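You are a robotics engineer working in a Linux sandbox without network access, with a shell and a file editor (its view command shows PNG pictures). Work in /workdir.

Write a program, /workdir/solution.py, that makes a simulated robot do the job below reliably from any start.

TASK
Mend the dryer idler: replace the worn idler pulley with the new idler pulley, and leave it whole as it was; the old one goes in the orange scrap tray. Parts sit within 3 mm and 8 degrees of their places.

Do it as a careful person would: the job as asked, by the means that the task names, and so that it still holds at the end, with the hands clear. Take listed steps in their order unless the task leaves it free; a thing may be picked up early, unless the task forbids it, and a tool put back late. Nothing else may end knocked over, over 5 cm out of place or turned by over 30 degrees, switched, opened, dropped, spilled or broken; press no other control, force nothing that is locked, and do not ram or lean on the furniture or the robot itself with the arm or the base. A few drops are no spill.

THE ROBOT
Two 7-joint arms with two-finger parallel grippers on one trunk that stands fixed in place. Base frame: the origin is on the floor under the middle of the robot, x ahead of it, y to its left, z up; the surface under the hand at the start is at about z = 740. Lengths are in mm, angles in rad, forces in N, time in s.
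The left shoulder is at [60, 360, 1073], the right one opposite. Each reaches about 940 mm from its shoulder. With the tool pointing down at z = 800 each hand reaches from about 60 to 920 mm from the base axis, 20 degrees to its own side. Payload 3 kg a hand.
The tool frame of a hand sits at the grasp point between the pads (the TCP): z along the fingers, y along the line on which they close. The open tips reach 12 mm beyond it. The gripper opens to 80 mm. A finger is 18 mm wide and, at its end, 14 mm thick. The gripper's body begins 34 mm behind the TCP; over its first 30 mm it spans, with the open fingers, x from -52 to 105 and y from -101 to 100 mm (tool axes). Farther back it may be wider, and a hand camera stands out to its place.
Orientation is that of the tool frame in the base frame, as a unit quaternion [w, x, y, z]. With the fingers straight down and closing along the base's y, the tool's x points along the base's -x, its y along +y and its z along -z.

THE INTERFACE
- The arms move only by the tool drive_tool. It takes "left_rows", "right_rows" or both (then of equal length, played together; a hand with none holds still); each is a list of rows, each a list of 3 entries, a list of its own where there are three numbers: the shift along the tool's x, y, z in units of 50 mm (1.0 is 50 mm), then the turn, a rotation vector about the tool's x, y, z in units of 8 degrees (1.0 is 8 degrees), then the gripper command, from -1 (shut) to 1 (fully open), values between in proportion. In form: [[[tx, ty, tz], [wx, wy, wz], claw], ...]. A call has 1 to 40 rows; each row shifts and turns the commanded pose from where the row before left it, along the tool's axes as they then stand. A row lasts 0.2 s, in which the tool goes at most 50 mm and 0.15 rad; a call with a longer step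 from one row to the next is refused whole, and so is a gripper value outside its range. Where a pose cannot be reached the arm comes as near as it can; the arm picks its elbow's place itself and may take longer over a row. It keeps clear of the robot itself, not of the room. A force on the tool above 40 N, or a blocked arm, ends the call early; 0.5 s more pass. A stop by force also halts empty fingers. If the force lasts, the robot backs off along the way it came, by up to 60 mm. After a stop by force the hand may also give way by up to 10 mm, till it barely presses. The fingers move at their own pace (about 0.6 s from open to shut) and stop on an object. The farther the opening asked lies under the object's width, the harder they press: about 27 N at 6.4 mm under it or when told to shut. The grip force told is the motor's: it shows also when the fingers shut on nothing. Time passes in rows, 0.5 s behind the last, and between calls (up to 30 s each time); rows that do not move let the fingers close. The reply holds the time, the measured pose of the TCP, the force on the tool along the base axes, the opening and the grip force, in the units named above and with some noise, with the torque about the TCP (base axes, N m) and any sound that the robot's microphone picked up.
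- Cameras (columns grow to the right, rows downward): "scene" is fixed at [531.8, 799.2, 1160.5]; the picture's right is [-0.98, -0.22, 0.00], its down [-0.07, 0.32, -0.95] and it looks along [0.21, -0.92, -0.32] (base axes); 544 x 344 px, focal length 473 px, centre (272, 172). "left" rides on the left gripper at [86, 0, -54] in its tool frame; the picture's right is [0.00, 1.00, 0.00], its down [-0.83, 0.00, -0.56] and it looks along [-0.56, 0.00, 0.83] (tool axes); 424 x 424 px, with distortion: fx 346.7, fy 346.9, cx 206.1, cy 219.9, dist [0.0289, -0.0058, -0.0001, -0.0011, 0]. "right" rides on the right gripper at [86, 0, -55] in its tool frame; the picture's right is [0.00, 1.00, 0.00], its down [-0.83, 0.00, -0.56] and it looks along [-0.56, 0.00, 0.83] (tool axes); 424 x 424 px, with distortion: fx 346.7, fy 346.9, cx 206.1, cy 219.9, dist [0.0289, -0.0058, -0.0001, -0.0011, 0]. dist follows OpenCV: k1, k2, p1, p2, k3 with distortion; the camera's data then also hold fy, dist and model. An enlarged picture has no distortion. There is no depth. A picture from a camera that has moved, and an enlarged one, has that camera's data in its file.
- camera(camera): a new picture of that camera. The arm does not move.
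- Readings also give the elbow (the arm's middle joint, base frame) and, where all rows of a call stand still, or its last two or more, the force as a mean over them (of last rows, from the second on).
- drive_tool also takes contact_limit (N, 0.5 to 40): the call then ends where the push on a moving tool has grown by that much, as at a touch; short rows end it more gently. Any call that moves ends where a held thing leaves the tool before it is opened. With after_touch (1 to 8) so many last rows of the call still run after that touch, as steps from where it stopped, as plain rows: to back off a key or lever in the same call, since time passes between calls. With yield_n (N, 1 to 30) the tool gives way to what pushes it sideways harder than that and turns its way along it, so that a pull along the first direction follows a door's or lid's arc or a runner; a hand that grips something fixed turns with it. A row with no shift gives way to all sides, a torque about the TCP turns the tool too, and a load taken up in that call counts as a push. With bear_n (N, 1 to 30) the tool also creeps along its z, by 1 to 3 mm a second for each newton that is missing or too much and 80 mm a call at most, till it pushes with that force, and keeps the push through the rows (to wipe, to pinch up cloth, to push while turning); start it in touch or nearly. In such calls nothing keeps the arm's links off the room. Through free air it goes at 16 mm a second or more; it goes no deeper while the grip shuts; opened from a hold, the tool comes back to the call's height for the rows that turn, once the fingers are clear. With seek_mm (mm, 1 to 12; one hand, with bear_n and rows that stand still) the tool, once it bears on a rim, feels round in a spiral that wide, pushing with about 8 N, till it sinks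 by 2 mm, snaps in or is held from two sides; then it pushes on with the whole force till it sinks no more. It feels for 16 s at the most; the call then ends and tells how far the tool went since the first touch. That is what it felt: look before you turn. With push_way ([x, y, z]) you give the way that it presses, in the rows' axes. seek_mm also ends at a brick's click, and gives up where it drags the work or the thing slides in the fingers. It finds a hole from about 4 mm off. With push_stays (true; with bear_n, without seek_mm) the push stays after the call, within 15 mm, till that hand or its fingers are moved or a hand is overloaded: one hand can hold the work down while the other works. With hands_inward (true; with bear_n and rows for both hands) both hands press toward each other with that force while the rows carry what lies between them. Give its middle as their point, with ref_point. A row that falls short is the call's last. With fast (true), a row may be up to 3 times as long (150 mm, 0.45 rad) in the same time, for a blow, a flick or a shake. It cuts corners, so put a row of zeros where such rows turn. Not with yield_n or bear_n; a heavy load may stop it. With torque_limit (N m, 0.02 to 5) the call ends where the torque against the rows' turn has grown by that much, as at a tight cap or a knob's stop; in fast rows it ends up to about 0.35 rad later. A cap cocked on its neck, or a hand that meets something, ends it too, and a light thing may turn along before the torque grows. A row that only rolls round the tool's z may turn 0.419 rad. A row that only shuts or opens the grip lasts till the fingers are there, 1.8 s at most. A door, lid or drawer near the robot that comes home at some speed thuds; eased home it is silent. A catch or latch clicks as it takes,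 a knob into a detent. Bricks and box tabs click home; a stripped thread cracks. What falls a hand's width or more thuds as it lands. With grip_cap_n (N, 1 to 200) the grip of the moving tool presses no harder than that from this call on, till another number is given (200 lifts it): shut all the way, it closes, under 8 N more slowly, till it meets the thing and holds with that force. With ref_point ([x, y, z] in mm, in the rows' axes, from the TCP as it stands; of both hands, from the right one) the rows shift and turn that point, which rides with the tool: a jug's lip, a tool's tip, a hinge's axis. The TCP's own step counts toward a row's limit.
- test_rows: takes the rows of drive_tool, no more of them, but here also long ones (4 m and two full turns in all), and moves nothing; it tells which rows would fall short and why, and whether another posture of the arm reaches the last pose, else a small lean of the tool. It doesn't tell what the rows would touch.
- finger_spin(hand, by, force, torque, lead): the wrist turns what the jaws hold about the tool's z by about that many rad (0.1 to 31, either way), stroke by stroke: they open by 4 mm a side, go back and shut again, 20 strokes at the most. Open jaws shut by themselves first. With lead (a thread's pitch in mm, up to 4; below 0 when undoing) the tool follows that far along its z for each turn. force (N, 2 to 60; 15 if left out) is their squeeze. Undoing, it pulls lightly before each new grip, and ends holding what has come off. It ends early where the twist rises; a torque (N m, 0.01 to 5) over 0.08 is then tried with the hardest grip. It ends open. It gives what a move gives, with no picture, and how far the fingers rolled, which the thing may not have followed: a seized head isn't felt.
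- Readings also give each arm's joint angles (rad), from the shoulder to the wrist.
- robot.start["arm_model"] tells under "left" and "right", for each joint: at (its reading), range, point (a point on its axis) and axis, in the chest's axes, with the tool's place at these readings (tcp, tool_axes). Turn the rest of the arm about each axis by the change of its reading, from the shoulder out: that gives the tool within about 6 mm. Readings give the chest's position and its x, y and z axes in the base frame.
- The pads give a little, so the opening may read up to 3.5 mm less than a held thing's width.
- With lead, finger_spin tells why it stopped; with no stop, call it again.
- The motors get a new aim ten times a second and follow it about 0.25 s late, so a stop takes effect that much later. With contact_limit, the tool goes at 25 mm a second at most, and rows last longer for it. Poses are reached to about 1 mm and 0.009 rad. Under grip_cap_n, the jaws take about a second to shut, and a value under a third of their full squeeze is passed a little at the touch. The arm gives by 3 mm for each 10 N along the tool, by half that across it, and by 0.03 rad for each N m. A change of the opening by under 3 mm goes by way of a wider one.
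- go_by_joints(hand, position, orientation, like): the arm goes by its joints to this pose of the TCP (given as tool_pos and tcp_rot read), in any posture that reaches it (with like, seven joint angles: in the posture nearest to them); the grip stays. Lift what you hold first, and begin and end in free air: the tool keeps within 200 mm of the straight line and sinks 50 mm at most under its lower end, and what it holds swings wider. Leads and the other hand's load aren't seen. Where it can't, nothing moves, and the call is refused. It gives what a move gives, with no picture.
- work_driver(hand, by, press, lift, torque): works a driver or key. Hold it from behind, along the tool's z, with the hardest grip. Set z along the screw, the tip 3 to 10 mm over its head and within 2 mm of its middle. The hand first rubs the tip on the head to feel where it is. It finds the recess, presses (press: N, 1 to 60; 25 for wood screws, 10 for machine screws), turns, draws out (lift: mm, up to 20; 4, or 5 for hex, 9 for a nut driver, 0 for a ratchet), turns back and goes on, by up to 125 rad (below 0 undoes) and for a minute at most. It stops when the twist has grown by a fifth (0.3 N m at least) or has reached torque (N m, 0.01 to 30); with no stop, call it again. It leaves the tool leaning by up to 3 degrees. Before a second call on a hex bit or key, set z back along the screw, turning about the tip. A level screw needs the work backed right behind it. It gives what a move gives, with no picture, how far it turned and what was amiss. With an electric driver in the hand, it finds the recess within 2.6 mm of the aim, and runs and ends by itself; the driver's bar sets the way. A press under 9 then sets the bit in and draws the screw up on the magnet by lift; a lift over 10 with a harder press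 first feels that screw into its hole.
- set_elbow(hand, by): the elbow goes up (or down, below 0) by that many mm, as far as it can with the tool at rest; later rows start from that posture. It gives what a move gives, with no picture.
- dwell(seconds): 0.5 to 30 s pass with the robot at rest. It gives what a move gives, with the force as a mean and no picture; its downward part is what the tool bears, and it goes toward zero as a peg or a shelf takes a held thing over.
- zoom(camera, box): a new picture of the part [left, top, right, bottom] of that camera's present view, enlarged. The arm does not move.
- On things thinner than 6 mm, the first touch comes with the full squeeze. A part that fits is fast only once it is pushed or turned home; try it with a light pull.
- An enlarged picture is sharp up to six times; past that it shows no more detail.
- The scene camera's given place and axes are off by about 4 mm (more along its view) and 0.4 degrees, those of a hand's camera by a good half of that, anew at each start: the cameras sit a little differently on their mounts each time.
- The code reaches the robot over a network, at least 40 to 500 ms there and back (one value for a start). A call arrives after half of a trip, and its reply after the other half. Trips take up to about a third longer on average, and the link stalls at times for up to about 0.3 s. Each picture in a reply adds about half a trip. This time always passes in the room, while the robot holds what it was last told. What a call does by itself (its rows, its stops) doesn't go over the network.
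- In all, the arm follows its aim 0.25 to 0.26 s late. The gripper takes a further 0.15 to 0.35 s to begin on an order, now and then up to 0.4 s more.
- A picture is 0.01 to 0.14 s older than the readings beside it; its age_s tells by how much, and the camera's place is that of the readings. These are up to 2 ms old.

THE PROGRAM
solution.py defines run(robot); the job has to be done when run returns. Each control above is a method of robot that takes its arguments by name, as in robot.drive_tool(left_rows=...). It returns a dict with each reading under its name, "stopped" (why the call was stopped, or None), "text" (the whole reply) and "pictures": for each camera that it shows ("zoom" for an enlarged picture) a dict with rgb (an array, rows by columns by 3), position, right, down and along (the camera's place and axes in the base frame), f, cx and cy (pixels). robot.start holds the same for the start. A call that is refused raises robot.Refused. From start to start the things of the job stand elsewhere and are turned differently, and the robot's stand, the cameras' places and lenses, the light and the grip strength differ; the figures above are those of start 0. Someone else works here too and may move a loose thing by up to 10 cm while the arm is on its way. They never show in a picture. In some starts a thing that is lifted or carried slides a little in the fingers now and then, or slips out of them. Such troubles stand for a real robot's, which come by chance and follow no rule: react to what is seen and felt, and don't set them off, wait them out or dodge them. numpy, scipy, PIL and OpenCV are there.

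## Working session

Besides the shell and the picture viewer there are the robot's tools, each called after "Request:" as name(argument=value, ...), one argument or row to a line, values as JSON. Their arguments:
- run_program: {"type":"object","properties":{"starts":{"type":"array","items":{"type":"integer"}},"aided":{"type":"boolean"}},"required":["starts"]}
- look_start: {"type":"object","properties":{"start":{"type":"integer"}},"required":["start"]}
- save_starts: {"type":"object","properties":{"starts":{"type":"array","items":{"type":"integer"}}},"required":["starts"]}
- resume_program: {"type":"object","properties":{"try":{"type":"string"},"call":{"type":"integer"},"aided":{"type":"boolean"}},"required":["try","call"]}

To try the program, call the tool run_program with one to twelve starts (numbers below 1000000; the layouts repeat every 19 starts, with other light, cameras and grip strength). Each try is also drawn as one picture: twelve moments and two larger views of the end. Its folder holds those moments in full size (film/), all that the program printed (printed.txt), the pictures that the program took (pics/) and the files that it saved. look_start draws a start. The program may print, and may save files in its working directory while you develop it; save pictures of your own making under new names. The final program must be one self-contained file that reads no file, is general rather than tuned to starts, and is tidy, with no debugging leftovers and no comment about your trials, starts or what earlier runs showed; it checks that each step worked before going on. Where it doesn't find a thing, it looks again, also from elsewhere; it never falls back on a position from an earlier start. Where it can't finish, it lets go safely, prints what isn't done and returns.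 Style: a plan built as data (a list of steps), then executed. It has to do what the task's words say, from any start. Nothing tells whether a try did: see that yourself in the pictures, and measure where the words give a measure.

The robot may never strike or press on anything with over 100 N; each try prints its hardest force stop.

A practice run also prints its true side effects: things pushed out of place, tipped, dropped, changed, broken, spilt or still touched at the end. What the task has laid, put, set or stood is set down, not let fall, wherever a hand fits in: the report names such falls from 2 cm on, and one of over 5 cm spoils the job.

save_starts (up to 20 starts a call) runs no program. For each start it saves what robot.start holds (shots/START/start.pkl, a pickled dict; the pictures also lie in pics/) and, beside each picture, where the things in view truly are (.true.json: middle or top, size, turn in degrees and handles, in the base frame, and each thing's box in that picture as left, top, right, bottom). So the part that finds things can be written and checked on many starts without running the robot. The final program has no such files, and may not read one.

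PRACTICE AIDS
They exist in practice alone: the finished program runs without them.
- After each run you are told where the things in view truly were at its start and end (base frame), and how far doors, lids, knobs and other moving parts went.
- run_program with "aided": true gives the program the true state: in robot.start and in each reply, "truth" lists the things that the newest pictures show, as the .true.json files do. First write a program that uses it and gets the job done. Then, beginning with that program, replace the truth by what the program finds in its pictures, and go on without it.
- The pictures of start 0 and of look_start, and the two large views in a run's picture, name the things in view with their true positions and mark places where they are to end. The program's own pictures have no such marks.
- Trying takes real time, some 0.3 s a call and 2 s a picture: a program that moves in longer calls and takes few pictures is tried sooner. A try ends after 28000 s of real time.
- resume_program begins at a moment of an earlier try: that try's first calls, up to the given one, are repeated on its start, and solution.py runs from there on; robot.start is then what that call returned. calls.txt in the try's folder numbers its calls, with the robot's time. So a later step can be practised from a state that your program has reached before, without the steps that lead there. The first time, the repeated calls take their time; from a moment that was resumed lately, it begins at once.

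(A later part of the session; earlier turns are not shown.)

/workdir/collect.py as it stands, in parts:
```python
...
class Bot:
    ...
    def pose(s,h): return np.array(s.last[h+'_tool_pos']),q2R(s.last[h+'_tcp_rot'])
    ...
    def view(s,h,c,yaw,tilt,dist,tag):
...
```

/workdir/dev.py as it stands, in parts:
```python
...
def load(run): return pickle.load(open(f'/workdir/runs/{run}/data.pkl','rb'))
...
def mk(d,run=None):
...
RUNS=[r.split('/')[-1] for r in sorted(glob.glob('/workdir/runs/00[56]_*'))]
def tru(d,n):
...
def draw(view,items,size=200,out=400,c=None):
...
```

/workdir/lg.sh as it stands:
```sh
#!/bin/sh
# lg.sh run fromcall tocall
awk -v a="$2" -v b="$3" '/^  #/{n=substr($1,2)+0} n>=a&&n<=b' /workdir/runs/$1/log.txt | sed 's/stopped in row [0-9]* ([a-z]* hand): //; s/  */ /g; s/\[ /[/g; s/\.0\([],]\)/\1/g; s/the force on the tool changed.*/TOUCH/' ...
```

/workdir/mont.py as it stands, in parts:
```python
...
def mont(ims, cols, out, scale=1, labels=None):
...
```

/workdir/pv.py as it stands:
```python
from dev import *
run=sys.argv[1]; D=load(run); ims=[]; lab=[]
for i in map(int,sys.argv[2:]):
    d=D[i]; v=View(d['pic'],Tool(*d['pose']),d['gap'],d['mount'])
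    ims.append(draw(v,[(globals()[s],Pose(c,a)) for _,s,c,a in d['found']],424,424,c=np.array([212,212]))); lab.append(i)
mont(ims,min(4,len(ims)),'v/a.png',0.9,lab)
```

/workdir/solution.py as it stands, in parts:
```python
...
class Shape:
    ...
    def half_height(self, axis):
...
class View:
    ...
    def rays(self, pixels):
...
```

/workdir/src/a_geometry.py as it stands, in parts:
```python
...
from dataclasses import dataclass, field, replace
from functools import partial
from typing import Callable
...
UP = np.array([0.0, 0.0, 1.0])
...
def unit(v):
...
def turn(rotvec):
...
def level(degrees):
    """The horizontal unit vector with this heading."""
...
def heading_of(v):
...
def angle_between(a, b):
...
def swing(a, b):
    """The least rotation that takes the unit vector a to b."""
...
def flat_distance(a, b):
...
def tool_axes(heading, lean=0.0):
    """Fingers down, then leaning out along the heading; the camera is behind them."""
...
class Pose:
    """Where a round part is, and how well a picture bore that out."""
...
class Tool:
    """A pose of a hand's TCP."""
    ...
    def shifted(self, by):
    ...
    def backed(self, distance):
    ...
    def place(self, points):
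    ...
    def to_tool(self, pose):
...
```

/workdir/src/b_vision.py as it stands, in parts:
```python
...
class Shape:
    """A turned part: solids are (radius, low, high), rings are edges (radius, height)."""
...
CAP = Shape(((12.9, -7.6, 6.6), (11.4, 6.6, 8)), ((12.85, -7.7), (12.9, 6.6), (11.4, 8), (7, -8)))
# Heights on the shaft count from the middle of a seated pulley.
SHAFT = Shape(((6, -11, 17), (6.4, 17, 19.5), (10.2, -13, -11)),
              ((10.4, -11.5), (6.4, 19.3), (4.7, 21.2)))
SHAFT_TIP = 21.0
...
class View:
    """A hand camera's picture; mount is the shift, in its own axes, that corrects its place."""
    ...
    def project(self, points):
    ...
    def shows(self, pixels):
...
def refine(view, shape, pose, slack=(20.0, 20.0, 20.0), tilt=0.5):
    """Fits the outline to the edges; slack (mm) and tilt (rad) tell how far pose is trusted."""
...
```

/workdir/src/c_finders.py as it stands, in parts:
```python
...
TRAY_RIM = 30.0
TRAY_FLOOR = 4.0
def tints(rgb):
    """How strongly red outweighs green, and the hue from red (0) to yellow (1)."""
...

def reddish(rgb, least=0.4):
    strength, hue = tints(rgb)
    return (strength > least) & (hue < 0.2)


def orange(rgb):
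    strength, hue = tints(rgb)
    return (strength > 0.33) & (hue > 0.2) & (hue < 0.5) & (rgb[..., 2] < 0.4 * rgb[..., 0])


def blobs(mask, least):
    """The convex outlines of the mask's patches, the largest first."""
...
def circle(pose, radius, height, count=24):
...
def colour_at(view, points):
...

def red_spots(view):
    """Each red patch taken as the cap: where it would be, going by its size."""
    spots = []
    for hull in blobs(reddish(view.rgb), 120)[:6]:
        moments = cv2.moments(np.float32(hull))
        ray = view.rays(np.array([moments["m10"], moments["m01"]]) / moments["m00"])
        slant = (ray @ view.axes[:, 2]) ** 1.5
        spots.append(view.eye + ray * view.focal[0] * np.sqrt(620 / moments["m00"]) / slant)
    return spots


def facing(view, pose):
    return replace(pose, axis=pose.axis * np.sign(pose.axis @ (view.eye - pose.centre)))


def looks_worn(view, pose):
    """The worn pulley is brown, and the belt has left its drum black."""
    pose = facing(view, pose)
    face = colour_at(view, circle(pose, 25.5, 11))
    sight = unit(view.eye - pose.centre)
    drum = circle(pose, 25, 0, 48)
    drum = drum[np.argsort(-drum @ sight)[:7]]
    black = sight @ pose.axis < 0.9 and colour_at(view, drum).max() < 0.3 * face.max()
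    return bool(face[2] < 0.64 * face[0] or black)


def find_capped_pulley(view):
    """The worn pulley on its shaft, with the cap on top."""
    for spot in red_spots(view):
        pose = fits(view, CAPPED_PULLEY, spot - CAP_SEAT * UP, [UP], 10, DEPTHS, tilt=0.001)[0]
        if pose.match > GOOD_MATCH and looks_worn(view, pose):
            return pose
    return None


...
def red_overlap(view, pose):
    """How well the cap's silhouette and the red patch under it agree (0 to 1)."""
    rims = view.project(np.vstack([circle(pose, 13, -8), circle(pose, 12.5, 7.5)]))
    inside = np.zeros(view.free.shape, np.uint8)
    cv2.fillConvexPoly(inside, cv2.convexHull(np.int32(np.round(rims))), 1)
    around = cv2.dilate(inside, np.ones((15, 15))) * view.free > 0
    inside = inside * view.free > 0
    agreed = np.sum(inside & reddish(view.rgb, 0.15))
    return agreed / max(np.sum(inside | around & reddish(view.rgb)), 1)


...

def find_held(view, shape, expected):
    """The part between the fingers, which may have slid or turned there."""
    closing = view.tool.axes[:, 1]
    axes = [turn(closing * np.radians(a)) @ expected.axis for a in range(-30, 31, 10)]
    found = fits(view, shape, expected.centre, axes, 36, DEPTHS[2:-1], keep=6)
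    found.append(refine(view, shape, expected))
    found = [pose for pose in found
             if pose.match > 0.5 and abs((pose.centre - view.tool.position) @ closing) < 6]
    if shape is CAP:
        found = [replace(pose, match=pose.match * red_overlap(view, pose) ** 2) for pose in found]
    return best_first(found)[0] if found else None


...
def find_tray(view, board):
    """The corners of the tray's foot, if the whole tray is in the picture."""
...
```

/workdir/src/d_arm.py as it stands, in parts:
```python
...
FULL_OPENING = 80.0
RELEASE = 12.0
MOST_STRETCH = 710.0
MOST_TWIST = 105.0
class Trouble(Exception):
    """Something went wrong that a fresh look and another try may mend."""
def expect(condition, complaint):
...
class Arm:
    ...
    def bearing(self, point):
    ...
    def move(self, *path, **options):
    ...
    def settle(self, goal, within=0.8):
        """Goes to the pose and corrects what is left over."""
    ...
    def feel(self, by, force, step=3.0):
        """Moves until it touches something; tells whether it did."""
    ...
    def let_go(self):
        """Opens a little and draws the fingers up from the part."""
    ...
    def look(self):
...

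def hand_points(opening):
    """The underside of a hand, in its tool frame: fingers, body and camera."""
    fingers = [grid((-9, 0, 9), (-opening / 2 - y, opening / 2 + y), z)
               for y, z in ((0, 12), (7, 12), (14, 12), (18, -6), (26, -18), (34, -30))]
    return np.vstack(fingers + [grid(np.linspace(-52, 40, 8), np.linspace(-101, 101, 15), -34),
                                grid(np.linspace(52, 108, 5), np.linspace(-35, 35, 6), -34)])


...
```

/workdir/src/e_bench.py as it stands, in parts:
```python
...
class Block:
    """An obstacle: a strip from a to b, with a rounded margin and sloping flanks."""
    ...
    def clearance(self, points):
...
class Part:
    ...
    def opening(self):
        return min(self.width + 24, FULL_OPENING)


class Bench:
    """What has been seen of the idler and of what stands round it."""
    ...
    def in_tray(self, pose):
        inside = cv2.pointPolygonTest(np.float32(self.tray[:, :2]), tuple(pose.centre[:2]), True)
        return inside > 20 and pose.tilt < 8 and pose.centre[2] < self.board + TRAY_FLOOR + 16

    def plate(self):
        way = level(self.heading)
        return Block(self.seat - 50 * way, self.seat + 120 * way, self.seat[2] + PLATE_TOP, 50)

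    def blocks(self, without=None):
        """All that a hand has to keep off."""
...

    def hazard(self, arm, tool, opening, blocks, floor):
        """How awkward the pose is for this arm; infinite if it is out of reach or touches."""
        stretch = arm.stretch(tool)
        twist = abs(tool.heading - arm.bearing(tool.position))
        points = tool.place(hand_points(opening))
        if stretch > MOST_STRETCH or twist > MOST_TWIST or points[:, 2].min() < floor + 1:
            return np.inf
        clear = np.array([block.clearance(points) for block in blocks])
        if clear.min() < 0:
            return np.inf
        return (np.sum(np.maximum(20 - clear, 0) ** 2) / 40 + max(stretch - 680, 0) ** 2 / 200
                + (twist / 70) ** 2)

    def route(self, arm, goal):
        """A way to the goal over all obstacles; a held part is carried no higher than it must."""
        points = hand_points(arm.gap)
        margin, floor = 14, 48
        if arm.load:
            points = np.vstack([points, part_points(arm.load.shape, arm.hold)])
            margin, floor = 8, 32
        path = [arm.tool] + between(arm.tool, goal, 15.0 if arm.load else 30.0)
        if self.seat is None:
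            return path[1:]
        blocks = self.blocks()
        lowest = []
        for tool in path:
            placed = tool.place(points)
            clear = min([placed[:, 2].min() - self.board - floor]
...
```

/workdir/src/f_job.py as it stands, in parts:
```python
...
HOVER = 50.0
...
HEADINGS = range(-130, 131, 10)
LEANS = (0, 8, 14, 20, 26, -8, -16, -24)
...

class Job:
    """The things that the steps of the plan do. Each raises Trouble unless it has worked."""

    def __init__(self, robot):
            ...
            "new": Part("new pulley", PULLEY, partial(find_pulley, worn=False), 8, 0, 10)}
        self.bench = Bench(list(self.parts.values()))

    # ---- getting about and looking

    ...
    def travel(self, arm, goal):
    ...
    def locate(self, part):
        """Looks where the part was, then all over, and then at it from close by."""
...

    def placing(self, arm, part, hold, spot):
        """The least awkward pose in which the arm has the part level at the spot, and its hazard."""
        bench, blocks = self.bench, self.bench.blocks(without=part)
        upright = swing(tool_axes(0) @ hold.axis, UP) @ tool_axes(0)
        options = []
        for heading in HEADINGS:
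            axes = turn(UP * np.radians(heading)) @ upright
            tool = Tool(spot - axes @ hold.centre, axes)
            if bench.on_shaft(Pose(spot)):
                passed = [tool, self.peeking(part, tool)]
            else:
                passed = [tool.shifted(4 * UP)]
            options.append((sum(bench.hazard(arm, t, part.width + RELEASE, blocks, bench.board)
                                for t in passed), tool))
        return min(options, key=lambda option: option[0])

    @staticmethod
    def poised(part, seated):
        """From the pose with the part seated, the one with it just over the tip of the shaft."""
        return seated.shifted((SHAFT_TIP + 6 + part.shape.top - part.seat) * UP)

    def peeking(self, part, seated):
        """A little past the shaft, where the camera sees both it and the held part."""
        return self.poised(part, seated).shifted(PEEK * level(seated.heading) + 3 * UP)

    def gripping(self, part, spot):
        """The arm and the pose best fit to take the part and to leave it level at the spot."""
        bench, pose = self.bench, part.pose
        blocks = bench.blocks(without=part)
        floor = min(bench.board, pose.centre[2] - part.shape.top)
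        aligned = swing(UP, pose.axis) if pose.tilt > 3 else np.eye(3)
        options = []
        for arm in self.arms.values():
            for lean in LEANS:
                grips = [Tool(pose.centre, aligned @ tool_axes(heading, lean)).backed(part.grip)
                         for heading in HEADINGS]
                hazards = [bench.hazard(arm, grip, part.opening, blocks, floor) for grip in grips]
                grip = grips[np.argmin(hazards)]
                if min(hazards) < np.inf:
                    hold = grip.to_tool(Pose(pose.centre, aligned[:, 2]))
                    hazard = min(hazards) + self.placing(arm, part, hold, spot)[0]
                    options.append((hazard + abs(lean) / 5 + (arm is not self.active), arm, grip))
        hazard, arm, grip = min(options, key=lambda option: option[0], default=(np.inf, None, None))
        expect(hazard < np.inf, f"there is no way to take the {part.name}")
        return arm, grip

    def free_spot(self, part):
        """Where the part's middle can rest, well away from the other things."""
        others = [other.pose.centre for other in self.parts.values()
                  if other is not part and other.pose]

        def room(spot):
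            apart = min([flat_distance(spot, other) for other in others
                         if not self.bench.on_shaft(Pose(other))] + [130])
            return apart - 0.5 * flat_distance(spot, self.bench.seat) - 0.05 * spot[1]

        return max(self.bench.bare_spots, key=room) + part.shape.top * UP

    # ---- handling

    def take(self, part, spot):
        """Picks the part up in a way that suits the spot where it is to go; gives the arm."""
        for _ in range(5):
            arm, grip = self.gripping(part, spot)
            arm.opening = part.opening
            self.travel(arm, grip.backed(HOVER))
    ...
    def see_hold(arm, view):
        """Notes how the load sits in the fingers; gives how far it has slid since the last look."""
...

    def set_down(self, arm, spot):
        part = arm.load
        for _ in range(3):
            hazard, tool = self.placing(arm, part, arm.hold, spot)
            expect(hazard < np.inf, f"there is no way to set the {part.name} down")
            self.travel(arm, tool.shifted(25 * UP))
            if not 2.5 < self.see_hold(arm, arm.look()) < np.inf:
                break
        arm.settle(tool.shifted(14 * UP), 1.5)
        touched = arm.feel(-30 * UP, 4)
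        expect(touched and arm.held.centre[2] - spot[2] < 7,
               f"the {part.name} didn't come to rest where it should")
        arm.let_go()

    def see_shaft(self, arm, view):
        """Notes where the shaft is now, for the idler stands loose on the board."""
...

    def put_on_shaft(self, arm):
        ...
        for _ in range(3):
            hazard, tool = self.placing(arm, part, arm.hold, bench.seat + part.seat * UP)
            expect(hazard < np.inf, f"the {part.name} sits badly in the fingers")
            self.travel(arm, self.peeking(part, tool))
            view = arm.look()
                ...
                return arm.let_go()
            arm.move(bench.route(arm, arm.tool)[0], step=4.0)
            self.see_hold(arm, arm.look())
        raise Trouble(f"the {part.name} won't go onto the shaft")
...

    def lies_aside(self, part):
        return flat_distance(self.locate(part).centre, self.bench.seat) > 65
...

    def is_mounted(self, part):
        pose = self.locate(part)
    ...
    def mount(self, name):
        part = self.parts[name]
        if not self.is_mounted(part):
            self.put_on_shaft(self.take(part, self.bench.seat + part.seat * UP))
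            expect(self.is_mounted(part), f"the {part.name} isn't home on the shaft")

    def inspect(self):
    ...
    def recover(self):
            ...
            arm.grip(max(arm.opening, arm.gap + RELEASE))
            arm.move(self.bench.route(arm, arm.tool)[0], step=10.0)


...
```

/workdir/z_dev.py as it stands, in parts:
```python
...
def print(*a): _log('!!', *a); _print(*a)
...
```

```bash
cd /workdir && python pv.py 010_start52 28 34 31 36 && cp v/a.png v/b.png && python - <<'E'
from dev import *
ims=[]
for run,i in (('010_start52',29),('010_start52',35),('010_start52',31),('010_start44',35)):
    d=load(run)[i]; v=View(d['pic'],Tool(*d['pose']),d['gap'],d['mount'])
    f=d['found'][-1]
    if f[1]=='SHAFT': ims.append(draw(v,[(SHAFT,Pose(f[2],f[3]))],140,380))
    else:
        c=v.project(f[2]); x,y=int(c[0]),int(c[1]); ims.append(cv2.resize(np.uint8(d['pic']['rgb'])[max(y-130,0):y+130,x-130:x+130],(380,380)))
mont(ims,4,'v/a.png')
E
grep -h 'find_shaft' runs/010_*/log.txt | awk '{print $(NF-1)}' | sort | tr '\n' ' '; echo; grep -h 'find_capped' runs/010_*/log.txt | awk '{print $(NF-1)}' | sort | tr '\n' ' '; echo; grep -h 'find_held' runs/010_*/log.txt | awk '{print $(NF-1)}' | sort | head -12 | tr '\n' ' '; echo;  grep -h 'find_pulley' runs/010_*/log.txt | awk '{print $(NF-1)}' | sort | head -12 | tr '\n' ' '; echo; grep -h locate_tog runs/010_*/log.txt | sed 's/  */ /g' | cut -d' ' -f3-
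```

```text
m0.52 m0.56 m0.58 m0.60 m0.60 m0.60 m0.61 m0.62 m0.62 m0.62 m0.63 m0.68 m0.68 m0.69 m0.81 m0.82 m0.82 m0.83 m0.84 m0.84 m0.85 m0.86 m0.86 m0.87 m0.88 m0.88 m0.88 m0.89 m0.89 m0.90 m0.90 m0.91 m0.92 m0.92 m0.92 m0.92 m0.93 
m0.78 m0.78 m0.79 m0.80 m0.80 m0.81 m0.82 m0.86 m0.87 m0.87 m0.89 m0.92 
None m0.33 m0.34 m0.39 m0.41 m0.42 m0.56 m0.63 m0.71 m0.73 m0.75 m0.76 
None m0.79 m0.79 m0.81 m0.82 m0.82 m0.82 m0.83 m0.83 m0.84 m0.84 m0.84 
[659.7 5.8 784.2] [ 1.2 -1.4 -1. ] 0.0s
[660.5 5.3 783.8] [-1.2 -0.4 -1.3] 0.0s
[710.4 4.8 783.2] [ 1.7 3.2 -4. ] 0.0s
[709.7 5.6 784. ] [-0.7 -1.2 -1.6] 0.0s
[761.2 -94.2 781.5] [ 0.6 -0.7 -3.5] 0.0s
[760.4 -95.1 784.7] [ 0.7 -0.4 -2.5] 0.0s
[659.9 55.7 785.6] [-1.9 0.5 4.7] 0.0s
[660.3 55.5 784.7] [0.3 1.1 2.9] 0.0s
[660.5 5.6 783.8] [-0.3 2.1 -3.5] 0.0s
[660.4 5. 784. ] [-0.7 0.2 -1.6] 0.0s
[760.6 -44.8 783.9] [ 1.6 -2.7 -3. ] 0.0s
[760.3 -45.6 784.2] [ 0.1 -0.5 -2.9] 0.0s
[ 660.5 -144.1 783.7] [-0.9 -0.2 -2.9] 0.0s
[ 660.6 -145.3 784. ] [0.2 0.6 0.3] 0.0s
[710.2 55.9 785.2] [-0.2 -1.2 2.8] 0.0s
[710.5 55.1 784.2] [-1.3 -0.8 -3.4] 0.0s
[759.7 -44.7 785.1] [-0.9 1.1 1.3] 0.0s
[760.4 -44.6 784.6] [ 2.5 1.3 -0.3] 0.0s
[710.4 -45. 783.7] [ 0.7 1.9 -4.6] 0.0s
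[710. -44.9 783.8] [ 1.2 1.6 -3.9] 0.0s
[759.8 5.8 784. ] [-0.6 1.3 1. ] 0.0s
[760.3 5.2 784.5] [0.3 2.3 0.6] 0.0s
[760.7 -94.7 782.6] [ 0.8 -1.4 -3.3] 0.0s
[760.1 -95.5 784.4] [-0.3 -1.9 -1.2] 0.0s
```

View /workdir/v/a.png

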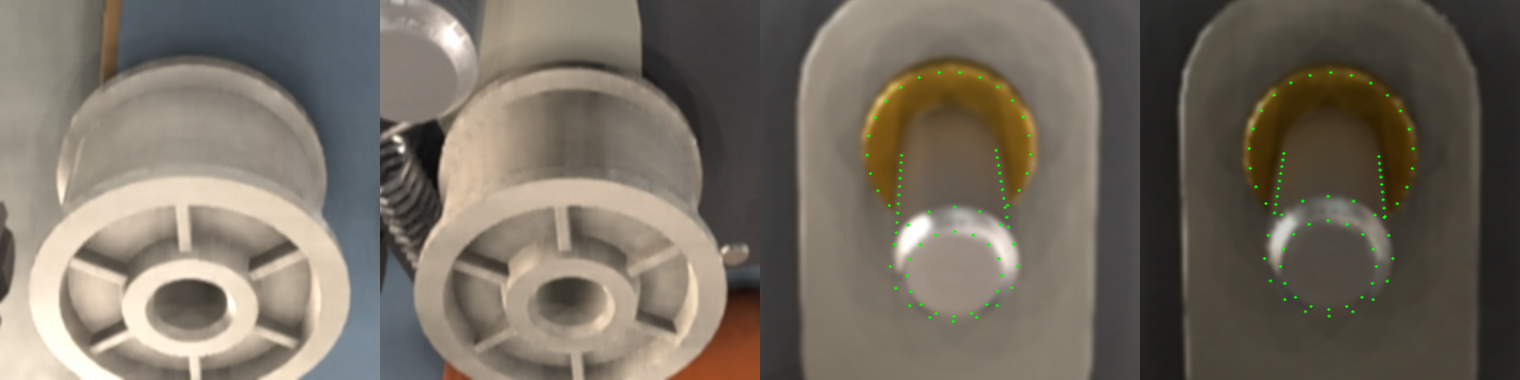

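```bash
cd /workdir && cat > t9.py <<'E'
from dev import *
data=[]; low=[]
for run in [r.split('/')[-1] for r in glob.glob('runs/0[01][09]_*')]:
    for i,d in enumerate(load(run)):
        for f in d['found']:
            if f[1]=='SHAFT': data.append((View(d['pic'],Tool(*d['pose']),d['gap'],d['mount']),f[2]))
            if f[0]=='find_held' and f[1]=='CAP':
                v=View(d['pic'],Tool(*d['pose']),d['gap'],d['mount']); p=Pose(f[2],f[3]); o=red_overlap(v,p); T=tru(d,'red')
                if o<0.85: low.append((draw(v,[(CAP,p)],200,300),f'{run} {i} o{o:.2f} {p.centre-T} t{p.tilt:.1f}'))
for run in RUNS:
    for d in load(run):
        if d['tag']=='shaft': data.append((mk(d,run),tru(d,'idler arm')+[0,-35,6]))
def sh(x): return Shape(((x[6],-11,17),(x[2],17,x[3]),(x[0],-13,-11)),((x[0],x[1]),(x[2],x[3]),(x[4],x[5])))
def score(x,show=False):
    P=[refine(v,sh(x),Pose(c),(20,20,.2),.001) for v,c in data]
    if show: print(np.array([p.match for p in P]),np.mean([p.centre-c for p,(v,c) in zip(P,data)][-12:],0),np.mean([p.centre-c for p,(v,c) in zip(P,data)][:-12],0))
    return np.mean([p.match for p in P])
x=np.array([10.4,-11.5,6.4,19.3,4.7,21.2,6.]); best=score(x,True)
for it in range(2):
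    for k in range(7):
        for d in (0.3,-0.3):
            while True:
                y=x.copy(); y[k]+=d*(2 if k%2 else 1); s=score(y)
                if s>best+0.003: x,best=y,s
                else: break
print(x,best); score(x,True)
print(len(low)); mont([l[0] for l in low][:10],5,'v/a.png',1,[l[1] for l in low][:10])
E
python t9.py
```

```text
[0.68 0.62 0.6  0.59 0.62 0.54 0.61 0.73 0.62 0.66 0.51 0.57 0.6  0.62 0.8  0.84 0.67 0.7  0.8  0.8  0.77 0.9  0.64 0.65 0.77 0.74] [0.28 0.08 0.  ] [-0.01 -0.01  0.  ]
[ 10.4 -10.3   6.4  19.3   4.7  21.2   6.3] 0.8071700793046218
[0.9  0.74 0.78 0.83 0.75 0.82 0.83 0.89 0.81 0.89 0.81 0.79 0.84 0.86 0.68 0.8  0.74 0.74 0.88 0.79 0.83 0.9  0.77 0.81 0.79 0.72] [0.08 0.12 0.01] [-0.02 -0.09  0.02]
6
```

View /workdir/v/a.png

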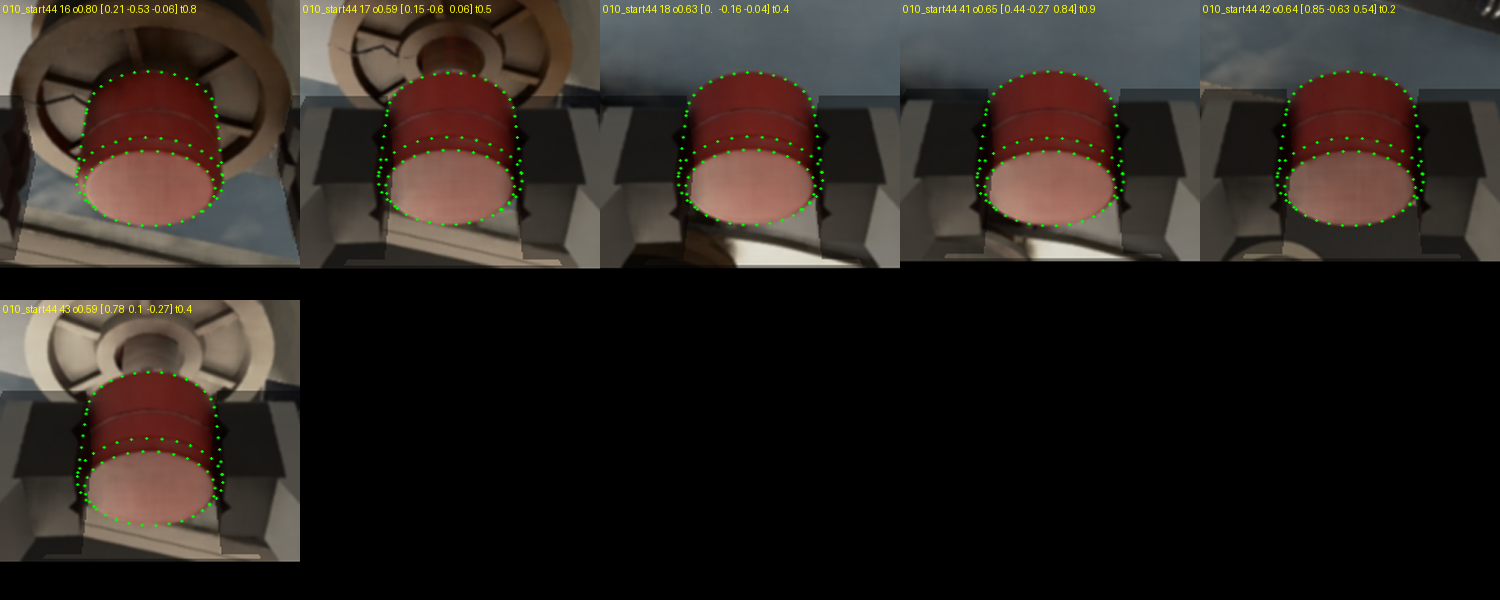

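```bash
cd /workdir && python - <<'E'
p='src/b_vision.py'; s=open(p).read()
s=s.replace('''SHAFT = Shape(((6, -11, 17), (6.4, 17, 19.5), (10.2, -13, -11)),
              ((10.4, -11.5), (6.4, 19.3), (4.7, 21.2)))''','''SHAFT = Shape(((6.3, -11, 17), (6.4, 17, 19.3), (10.4, -13, -11)),
              ((10.4, -10.3), (6.4, 19.3), (4.7, 21.2)))''')
open(p,'w').write(s)
E
cat > t10.py <<'E'
from dev import *
import collections
S=collections.defaultdict(list)
for run in [r.split('/')[-1] for r in glob.glob('runs/*')]:
    if run[:3]<'005' or run[:3] in('007','008'): continue
    for i,d in enumerate(load(run)):
        if d['gap']<45 or not d['truth']: continue
        v=View(d['pic'],Tool(*d['pose']),d['gap'],d['mount']) if 'mount' in d else mk(d,run)
        for n,pts in (('red',lambda T:circle(Pose(T),7,8)),('worn',lambda T:circle(Pose(T),25.5,11)),('new',lambda T:circle(Pose(T),25.5,11)),('orange',lambda T:circle(Pose(T),42,-11))):
            T=tru(d,n)
            if T is None or not v.shows(v.project(pts(T))).all() or (T-v.eye)@v.axes[:,2]<100: continue
            if [t for t in d['truth'] if t['name'].startswith(n)][0].get('tilt',0)>3: continue
            c=colour_at(v,pts(T)); S[n].append([*tints(c),c[2]/c[0],c.max()])
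for n,a in S.items(): print(n,len(a),'strength,hue,b/r,max'); print(np.percentile(a,[0,1,50,99,100],axis=0).T)
E
python t10.py
```

```text
red 411 strength,hue,b/r,max
[[  0.     0.03   0.63   0.71   0.71]
 [  0.02   0.03   0.07   0.62   0.99]
 [  0.18   0.2    0.29   0.9    0.97]
 [ 15.35  64.73 172.64 250.31 254.86]]
worn 392 strength,hue,b/r,max
[[ -0.06   0.05   0.23   0.34   0.42]
 [  0.13   0.24   0.46   0.72   2.33]
 [  0.37   0.4    0.53   0.89   0.95]
 [ 51.12  70.11 100.37 195.86 239.17]]
new 178 strength,hue,b/r,max
[[ -0.03  -0.03   0.04   0.17   0.27]
 [ -2.89  -0.02   0.63   1.75   2.12]
 [  0.39   0.67   0.87   1.     1.05]
 [ 51.58 111.26 207.47 254.64 254.72]]
orange 152 strength,hue,b/r,max
[[  0.02   0.05   0.5    0.56   0.6 ]
 [  0.12   0.26   0.33   0.62   0.67]
 [  0.11   0.13   0.2    0.85   0.94]
 [ 59.87  89.2  142.87 201.84 203.57]]
```

```bash
cd /workdir && cat >> t10.py <<'E'
E
sed -i 's/S\[n\].append(\[\*tints(c),c\[2\]\/c\[0\],c.max()\])/S[n].append([*tints(c),c[2]\/c[0],c.max()]); st,hu,br,_=S[n][-1]\n            if {"red":st<0.42 or hu>0.15,"worn":br>0.66,"new":br<0.69,"orange":st<0.36 or hu<0.23}[n]: B[n].append((draw(v,[],130,190,c=v.project(T)),f"{run[9:]}.{i} {st:.2f} {hu:.2f} {br:.2f}"))/; s/^S=coll/B=collections.defaultdict(list); S=coll/' t10.py && cat >> t10.py <<'E'
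I=[]
for n,b in B.items():
    print(n,len(b)); I+=b[::max(1,len(b)//8)][:8]
mont([i[0] for i in I],8,'v/a.png',1,[i[1] for i in I])
E
python t10.py | tail -4
```

```text
worn 51
red 48
orange 7
new 2
```

View /workdir/v/a.png

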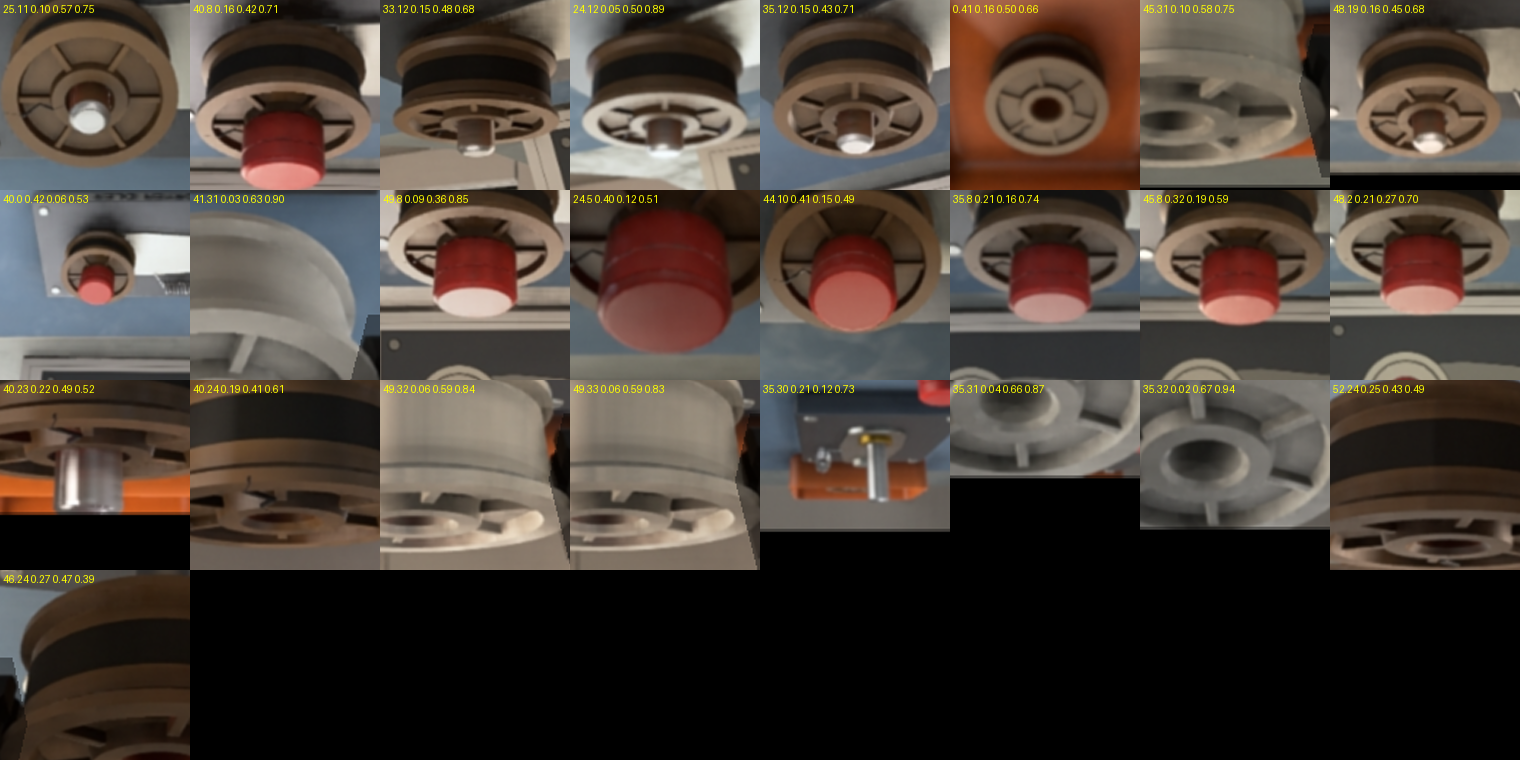

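```bash
cd /workdir && cat > t11.py <<'E'
from dev import *
import collections
S=collections.defaultdict(list)
for run in [r.split('/')[-1] for r in glob.glob('runs/0[01][09]_*')]:
    for i,d in enumerate(load(run)):
        for f in d['found']:
            if f[0] not in('find_pulley','find_capped_pulley'): continue
            v=View(d['pic'],Tool(*d['pose']),d['gap'],d['mount']); pose=facing(v,Pose(f[2],f[3]))
            T=tru(d,'worn'); n='worn' if T is not None and np.linalg.norm(T-f[2])<12 else 'new'
            face=colour_at(v,circle(pose,25.5,11)); sight=unit(v.eye-pose.centre); drum=circle(pose,25,0,48); drum=drum[np.argsort(-drum@sight)[:7]]
            S[n].append([colour_at(v,drum).max()/face.max(),face[2]/face[0],sight@pose.axis])
for n,a in S.items():
    a=np.array(a); print(n,len(a)); print(np.percentile(a,[0,5,50,95,100],axis=0).T); print(' steep',a[a[:,2]>0.88])
E
python t11.py; python - <<'E'
import glob,re,numpy as np
for d in sorted(glob.glob('/workdir/runs/010_*')):
    last={}; out=[]
    for l in open(d+'/log.txt'):
        if ' PIC ' not in l: continue
        for n,c in re.findall(r'(new|red|worn) +\[([^\]]*)\]',l):
            c=np.array(eval(c))
            if n in last and c[2]<766 and last[n][2]<766 and np.linalg.norm(c-last[n])>3: out.append((n,l.split()[2],(c-last[n])[:2].tolist()))
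            last[n]=c
    print(d[-7:],out)
E
```

```text
worn 65
[[0.11 0.14 0.23 0.34 0.36]
 [0.41 0.47 0.54 0.65 0.73]
 [0.54 0.65 0.83 0.84 0.86]]
 steep []
new 72
[[0.41 0.45 0.62 0.82 1.02]
 [0.73 0.77 0.87 0.95 0.97]
 [0.54 0.63 0.83 0.89 0.99]]
 steep [[0.55 0.97 0.89]
 [1.02 0.95 0.99]
 [0.68 0.9  0.94]
 [0.85 0.94 0.93]
 [0.51 0.87 0.89]]
start35 []
start39 [('new', '27', [53.0, 2.0]), ('new', '28', [12.0, 1.0])]
start40 []
start41 []
start42 []
start43 [('new', '28', [13.0, 67.0])]
start44 []
start45 []
start46 []
start48 []
start49 []
start52 []
```

```bash
cd /workdir && ./lg.sh 010_start45 62 73 | grep -v PIC; grep -h find_tray runs/010_start45/log.txt; python - <<'E'
p='src/c_finders.py'; s=open(p).read()
a=s.index('def reddish'); b=s.index('def orange')
s=s[:a]+'''def reddish(rgb, least=0.4, most_yellow=0.2):
    strength, hue = tints(rgb)
    return (strength > least) & (hue < most_yellow)


'''+s[b:]
a=s.index('def red_spots'); b=s.index('def facing')
s=s[:a]+'''def red_spots(view):
    """Each red patch taken as the cap: where it would be, going by its size."""
    spots = []
    for hull in blobs(reddish(view.rgb), 120)[:6] + blobs(reddish(view.rgb, 0.22), 120)[:6]:
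        moments = cv2.moments(np.float32(hull))
        ray = view.rays(np.array([moments["m10"], moments["m01"]]) / moments["m00"])
        slant = (ray @ view.axes[:, 2]) ** 1.5
        spot = view.eye + ray * view.focal[0] * np.sqrt(620 / moments["m00"]) / slant
        if all(np.linalg.norm(spot - other) > 20 for other in spots):
            spots.append(spot)
    return spots


'''+s[b:]
a=s.index('    black = sight'); b=s.index('def find_capped_pulley')
s=s[:a]+'''    shade = colour_at(view, drum).max() / face.max() if sight @ pose.axis < 0.9 else 0.4
    return bool(face[2] / face[0] + shade < 1.08)


'''+s[b:]
s=s.replace("agreed = np.sum(inside & reddish(view.rgb, 0.15))","agreed = np.sum(inside & reddish(view.rgb, 0.15, 0.35))")
s=s.replace('''def find_held(view, shape, expected):
    """The part between the fingers, which may have slid or turned there."""''','''def find_held(view, shape, expected):
    """The part between the fingers or just ahead of them; it may have slid or turned."""''')
open(p,'w').write(s)

p='src/e_bench.py'; s=open(p).read()
s=s.replace("return min(self.width + 24, FULL_OPENING)","return self.width + 20")
s=s.replace('''        return inside > 20 and pose.tilt < 8 and pose.centre[2] < self.board + TRAY_FLOOR + 16
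''','''        return inside > 12 and pose.centre[2] < self.board + TRAY_RIM + 4
''')
s=s.replace('''            way = level(self.heading)
            blocks += [self.plate(), Block(seat, seat + 85 * way, seat[2] - 13, margin=22),
                       Block(seat + 22 * way, seat + 100 * way, seat[2] - 8, 45)]
''','''            way, spring = level(self.heading), seat + 32 * level(self.heading - 90)
            blocks += [self.plate(), Block(seat, seat + 72 * way, seat[2] - 13, margin=20),
                       Block(seat + 70 * way, seat + 70 * way, seat[2] - 7, margin=11),
                       Block(spring + 32 * way, spring + 84 * way, seat[2] - 8, margin=7)]
''')
a=s.index('    def hazard'); b=s.index('    def route')
s=s[:a]+'''    def hazard(self, arm, tool, opening, blocks, floor, slack):
        """How awkward the pose is; infinite if out of reach or over slack mm deep in something."""
        stretch = arm.stretch(tool)
        twist = abs(tool.heading - arm.bearing(tool.position))
        if stretch > MOST_STRETCH or twist > MOST_TWIST or tool.axes[2, 2] > -0.5:
            return np.inf
        points = tool.place(hand_points(opening))
        clear = np.array([block.clearance(points) for block in blocks])
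        overlap = max(-clear.min(), floor + 1 - points[:, 2].min(), 0)
        if overlap > slack:
            return np.inf
        return (10 * overlap + np.sum(np.maximum(20 - clear, 0) ** 2) / 40
                + max(stretch - 680, 0) ** 2 / 200 + (twist / 70) ** 2)

'''+s[b:]
s=s.replace("    def hazard(self, arm,","    @staticmethod\n    def hazard(arm,")
open(p,'w').write(s)

p='src/d_arm.py'; s=open(p).read()
s=s.replace("def hand_points(opening):","@cache\ndef hand_points(opening):")
open(p,'w').write(s)
p='src/a_geometry.py'; s=open(p).read()
s=s.replace("import partial","import cache, partial")
open(p,'w').write(s)

p='src/f_job.py'; s=open(p).read()
s=s.replace("SWEEP =","TIPPING_LEANS = range(-52, 37, 8)\nTILTS = (0, 15, 30, 45, 95, 105, 112)\nSWEEP =")
s=s.replace('''        self.bench = Bench(list(self.parts.values()))
''','''        self.bench = Bench(list(self.parts.values()))
        self.failed_grips = []
''')
a=s.index('    def placing'); b=s.index('    @staticmethod\n    def poised')
s=s[:a]+'''    def placing(self, arm, part, hold, spot):
        """The least awkward pose in which the arm has the part at the spot, after its hazard.

        Off the shaft, a part that can't be held level may be left to tip over by itself.
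        """
        bench, blocks = self.bench, self.bench.blocks(without=part)
        on_shaft = bench.on_shaft(Pose(spot))
        axis = tool_axes(0) @ hold.axis
        for tilt in TILTS[:1] if on_shaft else TILTS:
            tilted = turn(unit(np.cross(UP, axis)) * np.radians(tilt)) @ UP
            centre = spot + (part.shape.half_height(tilted) - part.shape.top) * UP
            options = []
            for heading in range(-180, 180, 10):
                axes = turn(UP * np.radians(heading)) @ swing(axis, tilted) @ tool_axes(0)
                tool = Tool(centre - axes @ hold.centre, axes)
                passed = [tool, self.peeking(part, tool)] if on_shaft else [tool]
                options.append((tilt + sum(bench.hazard(arm, t, part.width + RELEASE, blocks,
                                                        bench.board, 0 if on_shaft else 3)
                                           for t in passed), tool))
            best = least(options)
            if best:
                return best
        return None

'''+s[b:]
a=s.index('    def gripping'); b=s.index('    @staticmethod\n    def see_hold')
s=s[:a]+'''    def gripping(self, part, spot):
        """The arm and the pose best fit to take the part to the spot, after their hazard."""
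        bench, pose = self.bench, part.pose
        pose = Pose(pose.centre) if pose.tilt < 3 else pose
        blocks = bench.blocks(without=part)
        floor = min(bench.board, pose.centre[2] - part.shape.top)
        families = [[swing(UP, pose.axis) @ tool_axes(heading, lean) for heading in HEADINGS]
                    for lean in LEANS if pose.tilt < 50]
        if pose.tilt > 165:
            families += [[tool_axes(h, lean) for h in HEADINGS] for lean in TIPPING_LEANS]
        elif pose.tilt > 30:
            families += [[tool_axes(heading_of(way * pose.axis), lean)]
                         for way in (1, -1) for lean in TIPPING_LEANS]

        def hazard(arm, grip):
            failures = sum(flat_distance(grip.position, failed.position) < 15
                           and abs(grip.heading - failed.heading) < 35
                           for failed in self.failed_grips)
            return bench.hazard(arm, grip, part.opening, blocks, floor, 6) + 20 * failures

        options = []
        for arm in self.arms.values():
            for family in families:
                grips = [Tool(pose.centre, axes).backed(part.grip) for axes in family]
                taking = least((hazard(arm, grip), grip) for grip in grips)
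                leaving = taking and self.placing(arm, part, taking[1].to_tool(pose), spot)
                if leaving:
                    lean = angle_between(-leaving[1].axes[:, 2], UP)
                    options.append((taking[0] + leaving[0] + lean / 5 + (arm is not self.active),
                                    arm, taking[1]))
        return least(options)

    def free_spot(self, part):
        """Where the part's middle can rest, within reach and well away from the other things."""
        bench = self.bench
        others = [other.pose.centre for other in self.parts.values()
                  if other is not part and other.pose and not bench.on_shaft(other.pose)]

        def room(spot):
            apart = min([flat_distance(spot, other) for other in others] + [130])
            stretch = self.active.stretch(Tool(spot, tool_axes(0)))
            return apart - 0.5 * flat_distance(spot, bench.seat) - 0.05 * stretch - (
                100 * (stretch > MOST_STRETCH))

        return max(bench.bare_spots, key=room) + part.shape.top * UP

    # ---- handling

    def approach(self, part, spot):
        """Brings an open hand over the part, following it if it has moved; gives arm and grip."""
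        for _ in range(5):
            choice = self.gripping(part, spot)
            expect(choice, f"there is no way to take the {part.name}")
            _, arm, grip = choice
            arm.opening = part.opening
            self.travel(arm, grip.backed(HOVER))
            pose = find_held(arm.look(), part.shape, part.pose)
            if pose and np.linalg.norm(pose.centre - part.pose.centre) < 7:
                return arm, grip
            self.locate(part)
        raise Trouble(f"the {part.name} doesn't lie still")

    def take(self, part, spot):
        """Picks the part up in a way that suits the spot where it is to go; gives the arm."""
        arm, grip = self.approach(part, spot)
        self.failed_grips.append(grip)
        touched = arm.feel(grip.position - arm.tool.position, 6, step=5.0)
        pose = find_held(arm.look(), part.shape, part.pose)
        expect(pose and np.linalg.norm(pose.centre - part.pose.centre) < 8
               and np.linalg.norm(grip.position - arm.tool.position) < 9,
               f"the {part.name} isn't between the fingers")
        grip = Tool(pose.centre, grip.axes).backed(part.grip)
        if touched:
            grip = grip.shifted(max(arm.tool.position[2] + 1 - grip.position[2], 0) * UP)
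        arm.settle(grip, 1.0)
        arm.grip(0)
        expect(-4 < arm.gap - part.width < 2, f"the fingers didn't close on the {part.name}")
        self.failed_grips.pop()
        arm.load, arm.hold = part, arm.tool.to_tool(pose)
        part.pose, part.snapped = None, False
        self.lift(arm)
        self.see_hold(arm, arm.look())
        return arm

    def lift(self, arm):
        arm.move(self.bench.route(arm, arm.tool)[0], step=4.0 if arm.load else 10.0)

'''+s[b:]
a=s.index('    def set_down'); b=s.index('    def see_shaft')
s=s[:a]+'''    def set_down(self, arm, spot):
        part = arm.load
        for _ in range(3):
            choice = self.placing(arm, part, arm.hold, spot)
            expect(choice, f"there is no way to set the {part.name} down")
            self.travel(arm, choice[1].shifted(25 * UP))
            if not 2.5 < self.see_hold(arm, arm.look()) < np.inf:
                break
        arm.settle(choice[1].shifted(9 * UP), 1.0)
        touched = arm.feel(-25 * UP, 4)
        expect(touched and arm.tool.position[2] < choice[1].position[2] + 7,
               f"the {part.name} didn't come to rest where it should")
        arm.let_go()

'''+s[b:]
s=s.replace('''            hazard, tool = self.placing(arm, part, arm.hold, bench.seat + part.seat * UP)
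            expect(hazard < np.inf, f"the {part.name} sits badly in the fingers")
            self.travel(arm, self.peeking(part, tool))''','''            choice = self.placing(arm, part, arm.hold, bench.seat + part.seat * UP)
            expect(choice, f"the {part.name} sits badly in the fingers")
            self.travel(arm, self.peeking(part, choice[1]))''')
s=s.replace('''            arm.move(bench.route(arm, arm.tool)[0], step=4.0)
''','''            self.lift(arm)
''')
s=s.replace('''            arm.move(self.bench.route(arm, arm.tool)[0], step=10.0)
''','''            self.lift(arm)
''')
a=s.index('    def lies_aside'); b=s.index('    def is_mounted')
s=s[:a]+'''    def shift_aside(self, part):
        spot = self.free_spot(part)
        self.set_down(self.take(part, spot), spot)

    def lies_aside(self, part):
        return flat_distance(np.array(self.bench.bare_spots), self.locate(part).centre).min() < 30

    def lay_aside(self, name):
        part = self.parts[name]
        if not self.lies_aside(part):
            self.shift_aside(part)
            expect(self.lies_aside(part), f"the {part.name} is still in the way")

    def is_scrapped(self, part, spot):
        """In the tray, and lying flat in its middle unless the fingers can't get at it."""
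        pose = self.locate(part)
        tidy = pose.tilt < 8 and np.linalg.norm(pose.centre - spot) < 10
        return self.bench.in_tray(pose) and (tidy or not self.gripping(part, spot))

    def scrap(self, name):
        part = self.parts[name]
        self.find_tray()
        spot = self.bench.tray.mean(0) + (TRAY_FLOOR + part.shape.top) * UP
        if not self.is_scrapped(part, spot):
            self.set_down(self.take(part, spot), spot)
            expect(self.is_scrapped(part, spot), f"the {part.name} doesn't lie flat in the tray")

'''+s[b:]
s=s.replace('''        if not self.is_mounted(part):
            self.put_on_shaft(self.take(part, self.bench.seat + part.seat * UP))
            expect(self.is_mounted(part), f"the {part.name} isn't home on the shaft")
''','''        if self.is_mounted(part):
            return
        spot = self.bench.seat + part.seat * UP
        for _ in range(3):
            if self.gripping(part, spot):
                break
            self.shift_aside(part)
            self.locate(part)
        self.put_on_shaft(self.take(part, spot))
        expect(self.is_mounted(part), f"the {part.name} isn't home on the shaft")
''')
s=s.replace('''class Job:''','''def least(options):
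    """Of options that begin with their hazard, the least one; None if none is possible."""
    return min((option for option in options if option[0] < np.inf),
               key=lambda option: option[0], default=None)


class Job:''')
open(p,'w').write(s)
E
python t11.py >/dev/null; ./build.sh; python -c "exec(open('/workdir/solution.py').read())"
```

```text
 #62 113.4 l 10 [710.8 54.3 832.3] hd-90 ln0 F [0.1, 0.1, -0.5] gap 54.3 
 find_held [710.6 54.6 823.6] tilt 0.3 m0.85 0.3s
 #64 118.1 l 16 [710.1 269.6 802.5] hd-50 ln1 F [0.1, 0.6, -0.9] gap 54.3 
 find_held [710.2 270.3 794.3] tilt 0.3 m0.83 0.3s
 #66 120.1 l 2 [712.7 269.8 791.5] hd-50 ln1 F [-0.3, 0.4, -0.6] gap 54.3 
 #67 121.1 l 1 [713. 269.6 789.1] hd-50 ln0 F [0.6, -0.4, 0] gap 54.3 
 #68 123.2 l 11 [713.9 270. 776.2] hd-50 ln1 F [-0.3, 0.2, -0.3] gap 54.3 {'contact_limit': 4} TOUCH
 #69 124.6 l 1 [713.9 270. 776.3] hd-50 ln0 F [-0.1, 0.2, -0.1] gap 68.0 
 #70 126.1 l 4 [713.4 270.7 810.6] hd-50 ln0 F [0.4, 0.6, -0.2] gap 68.0 
 #71 128.7 l 9 [705.1 270.3 853.9] hd0 ln0 F [0.6, -1.1, 0.3] gap 80.3 
 find_pulley {'worn': True} [714.1 271.1 768.5] tilt 0.9 m0.90 0.3s
== put the new pulley on the shaft
 #73 132.4 l 11 [469.2 389.6 991.6] hd-0 ln0 F [0.7, -0.3, 0] gap 80.3 
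     find_tray  [712.5 270.7 753.2] 0.0s
     find_tray  [711.5 269.5 753.2] 0.0s
     find_tray  [712.5 269.7 752.2] 0.0s
     find_tray  [711.9 269.6 752.2] 0.0s
1382 solution.py
```

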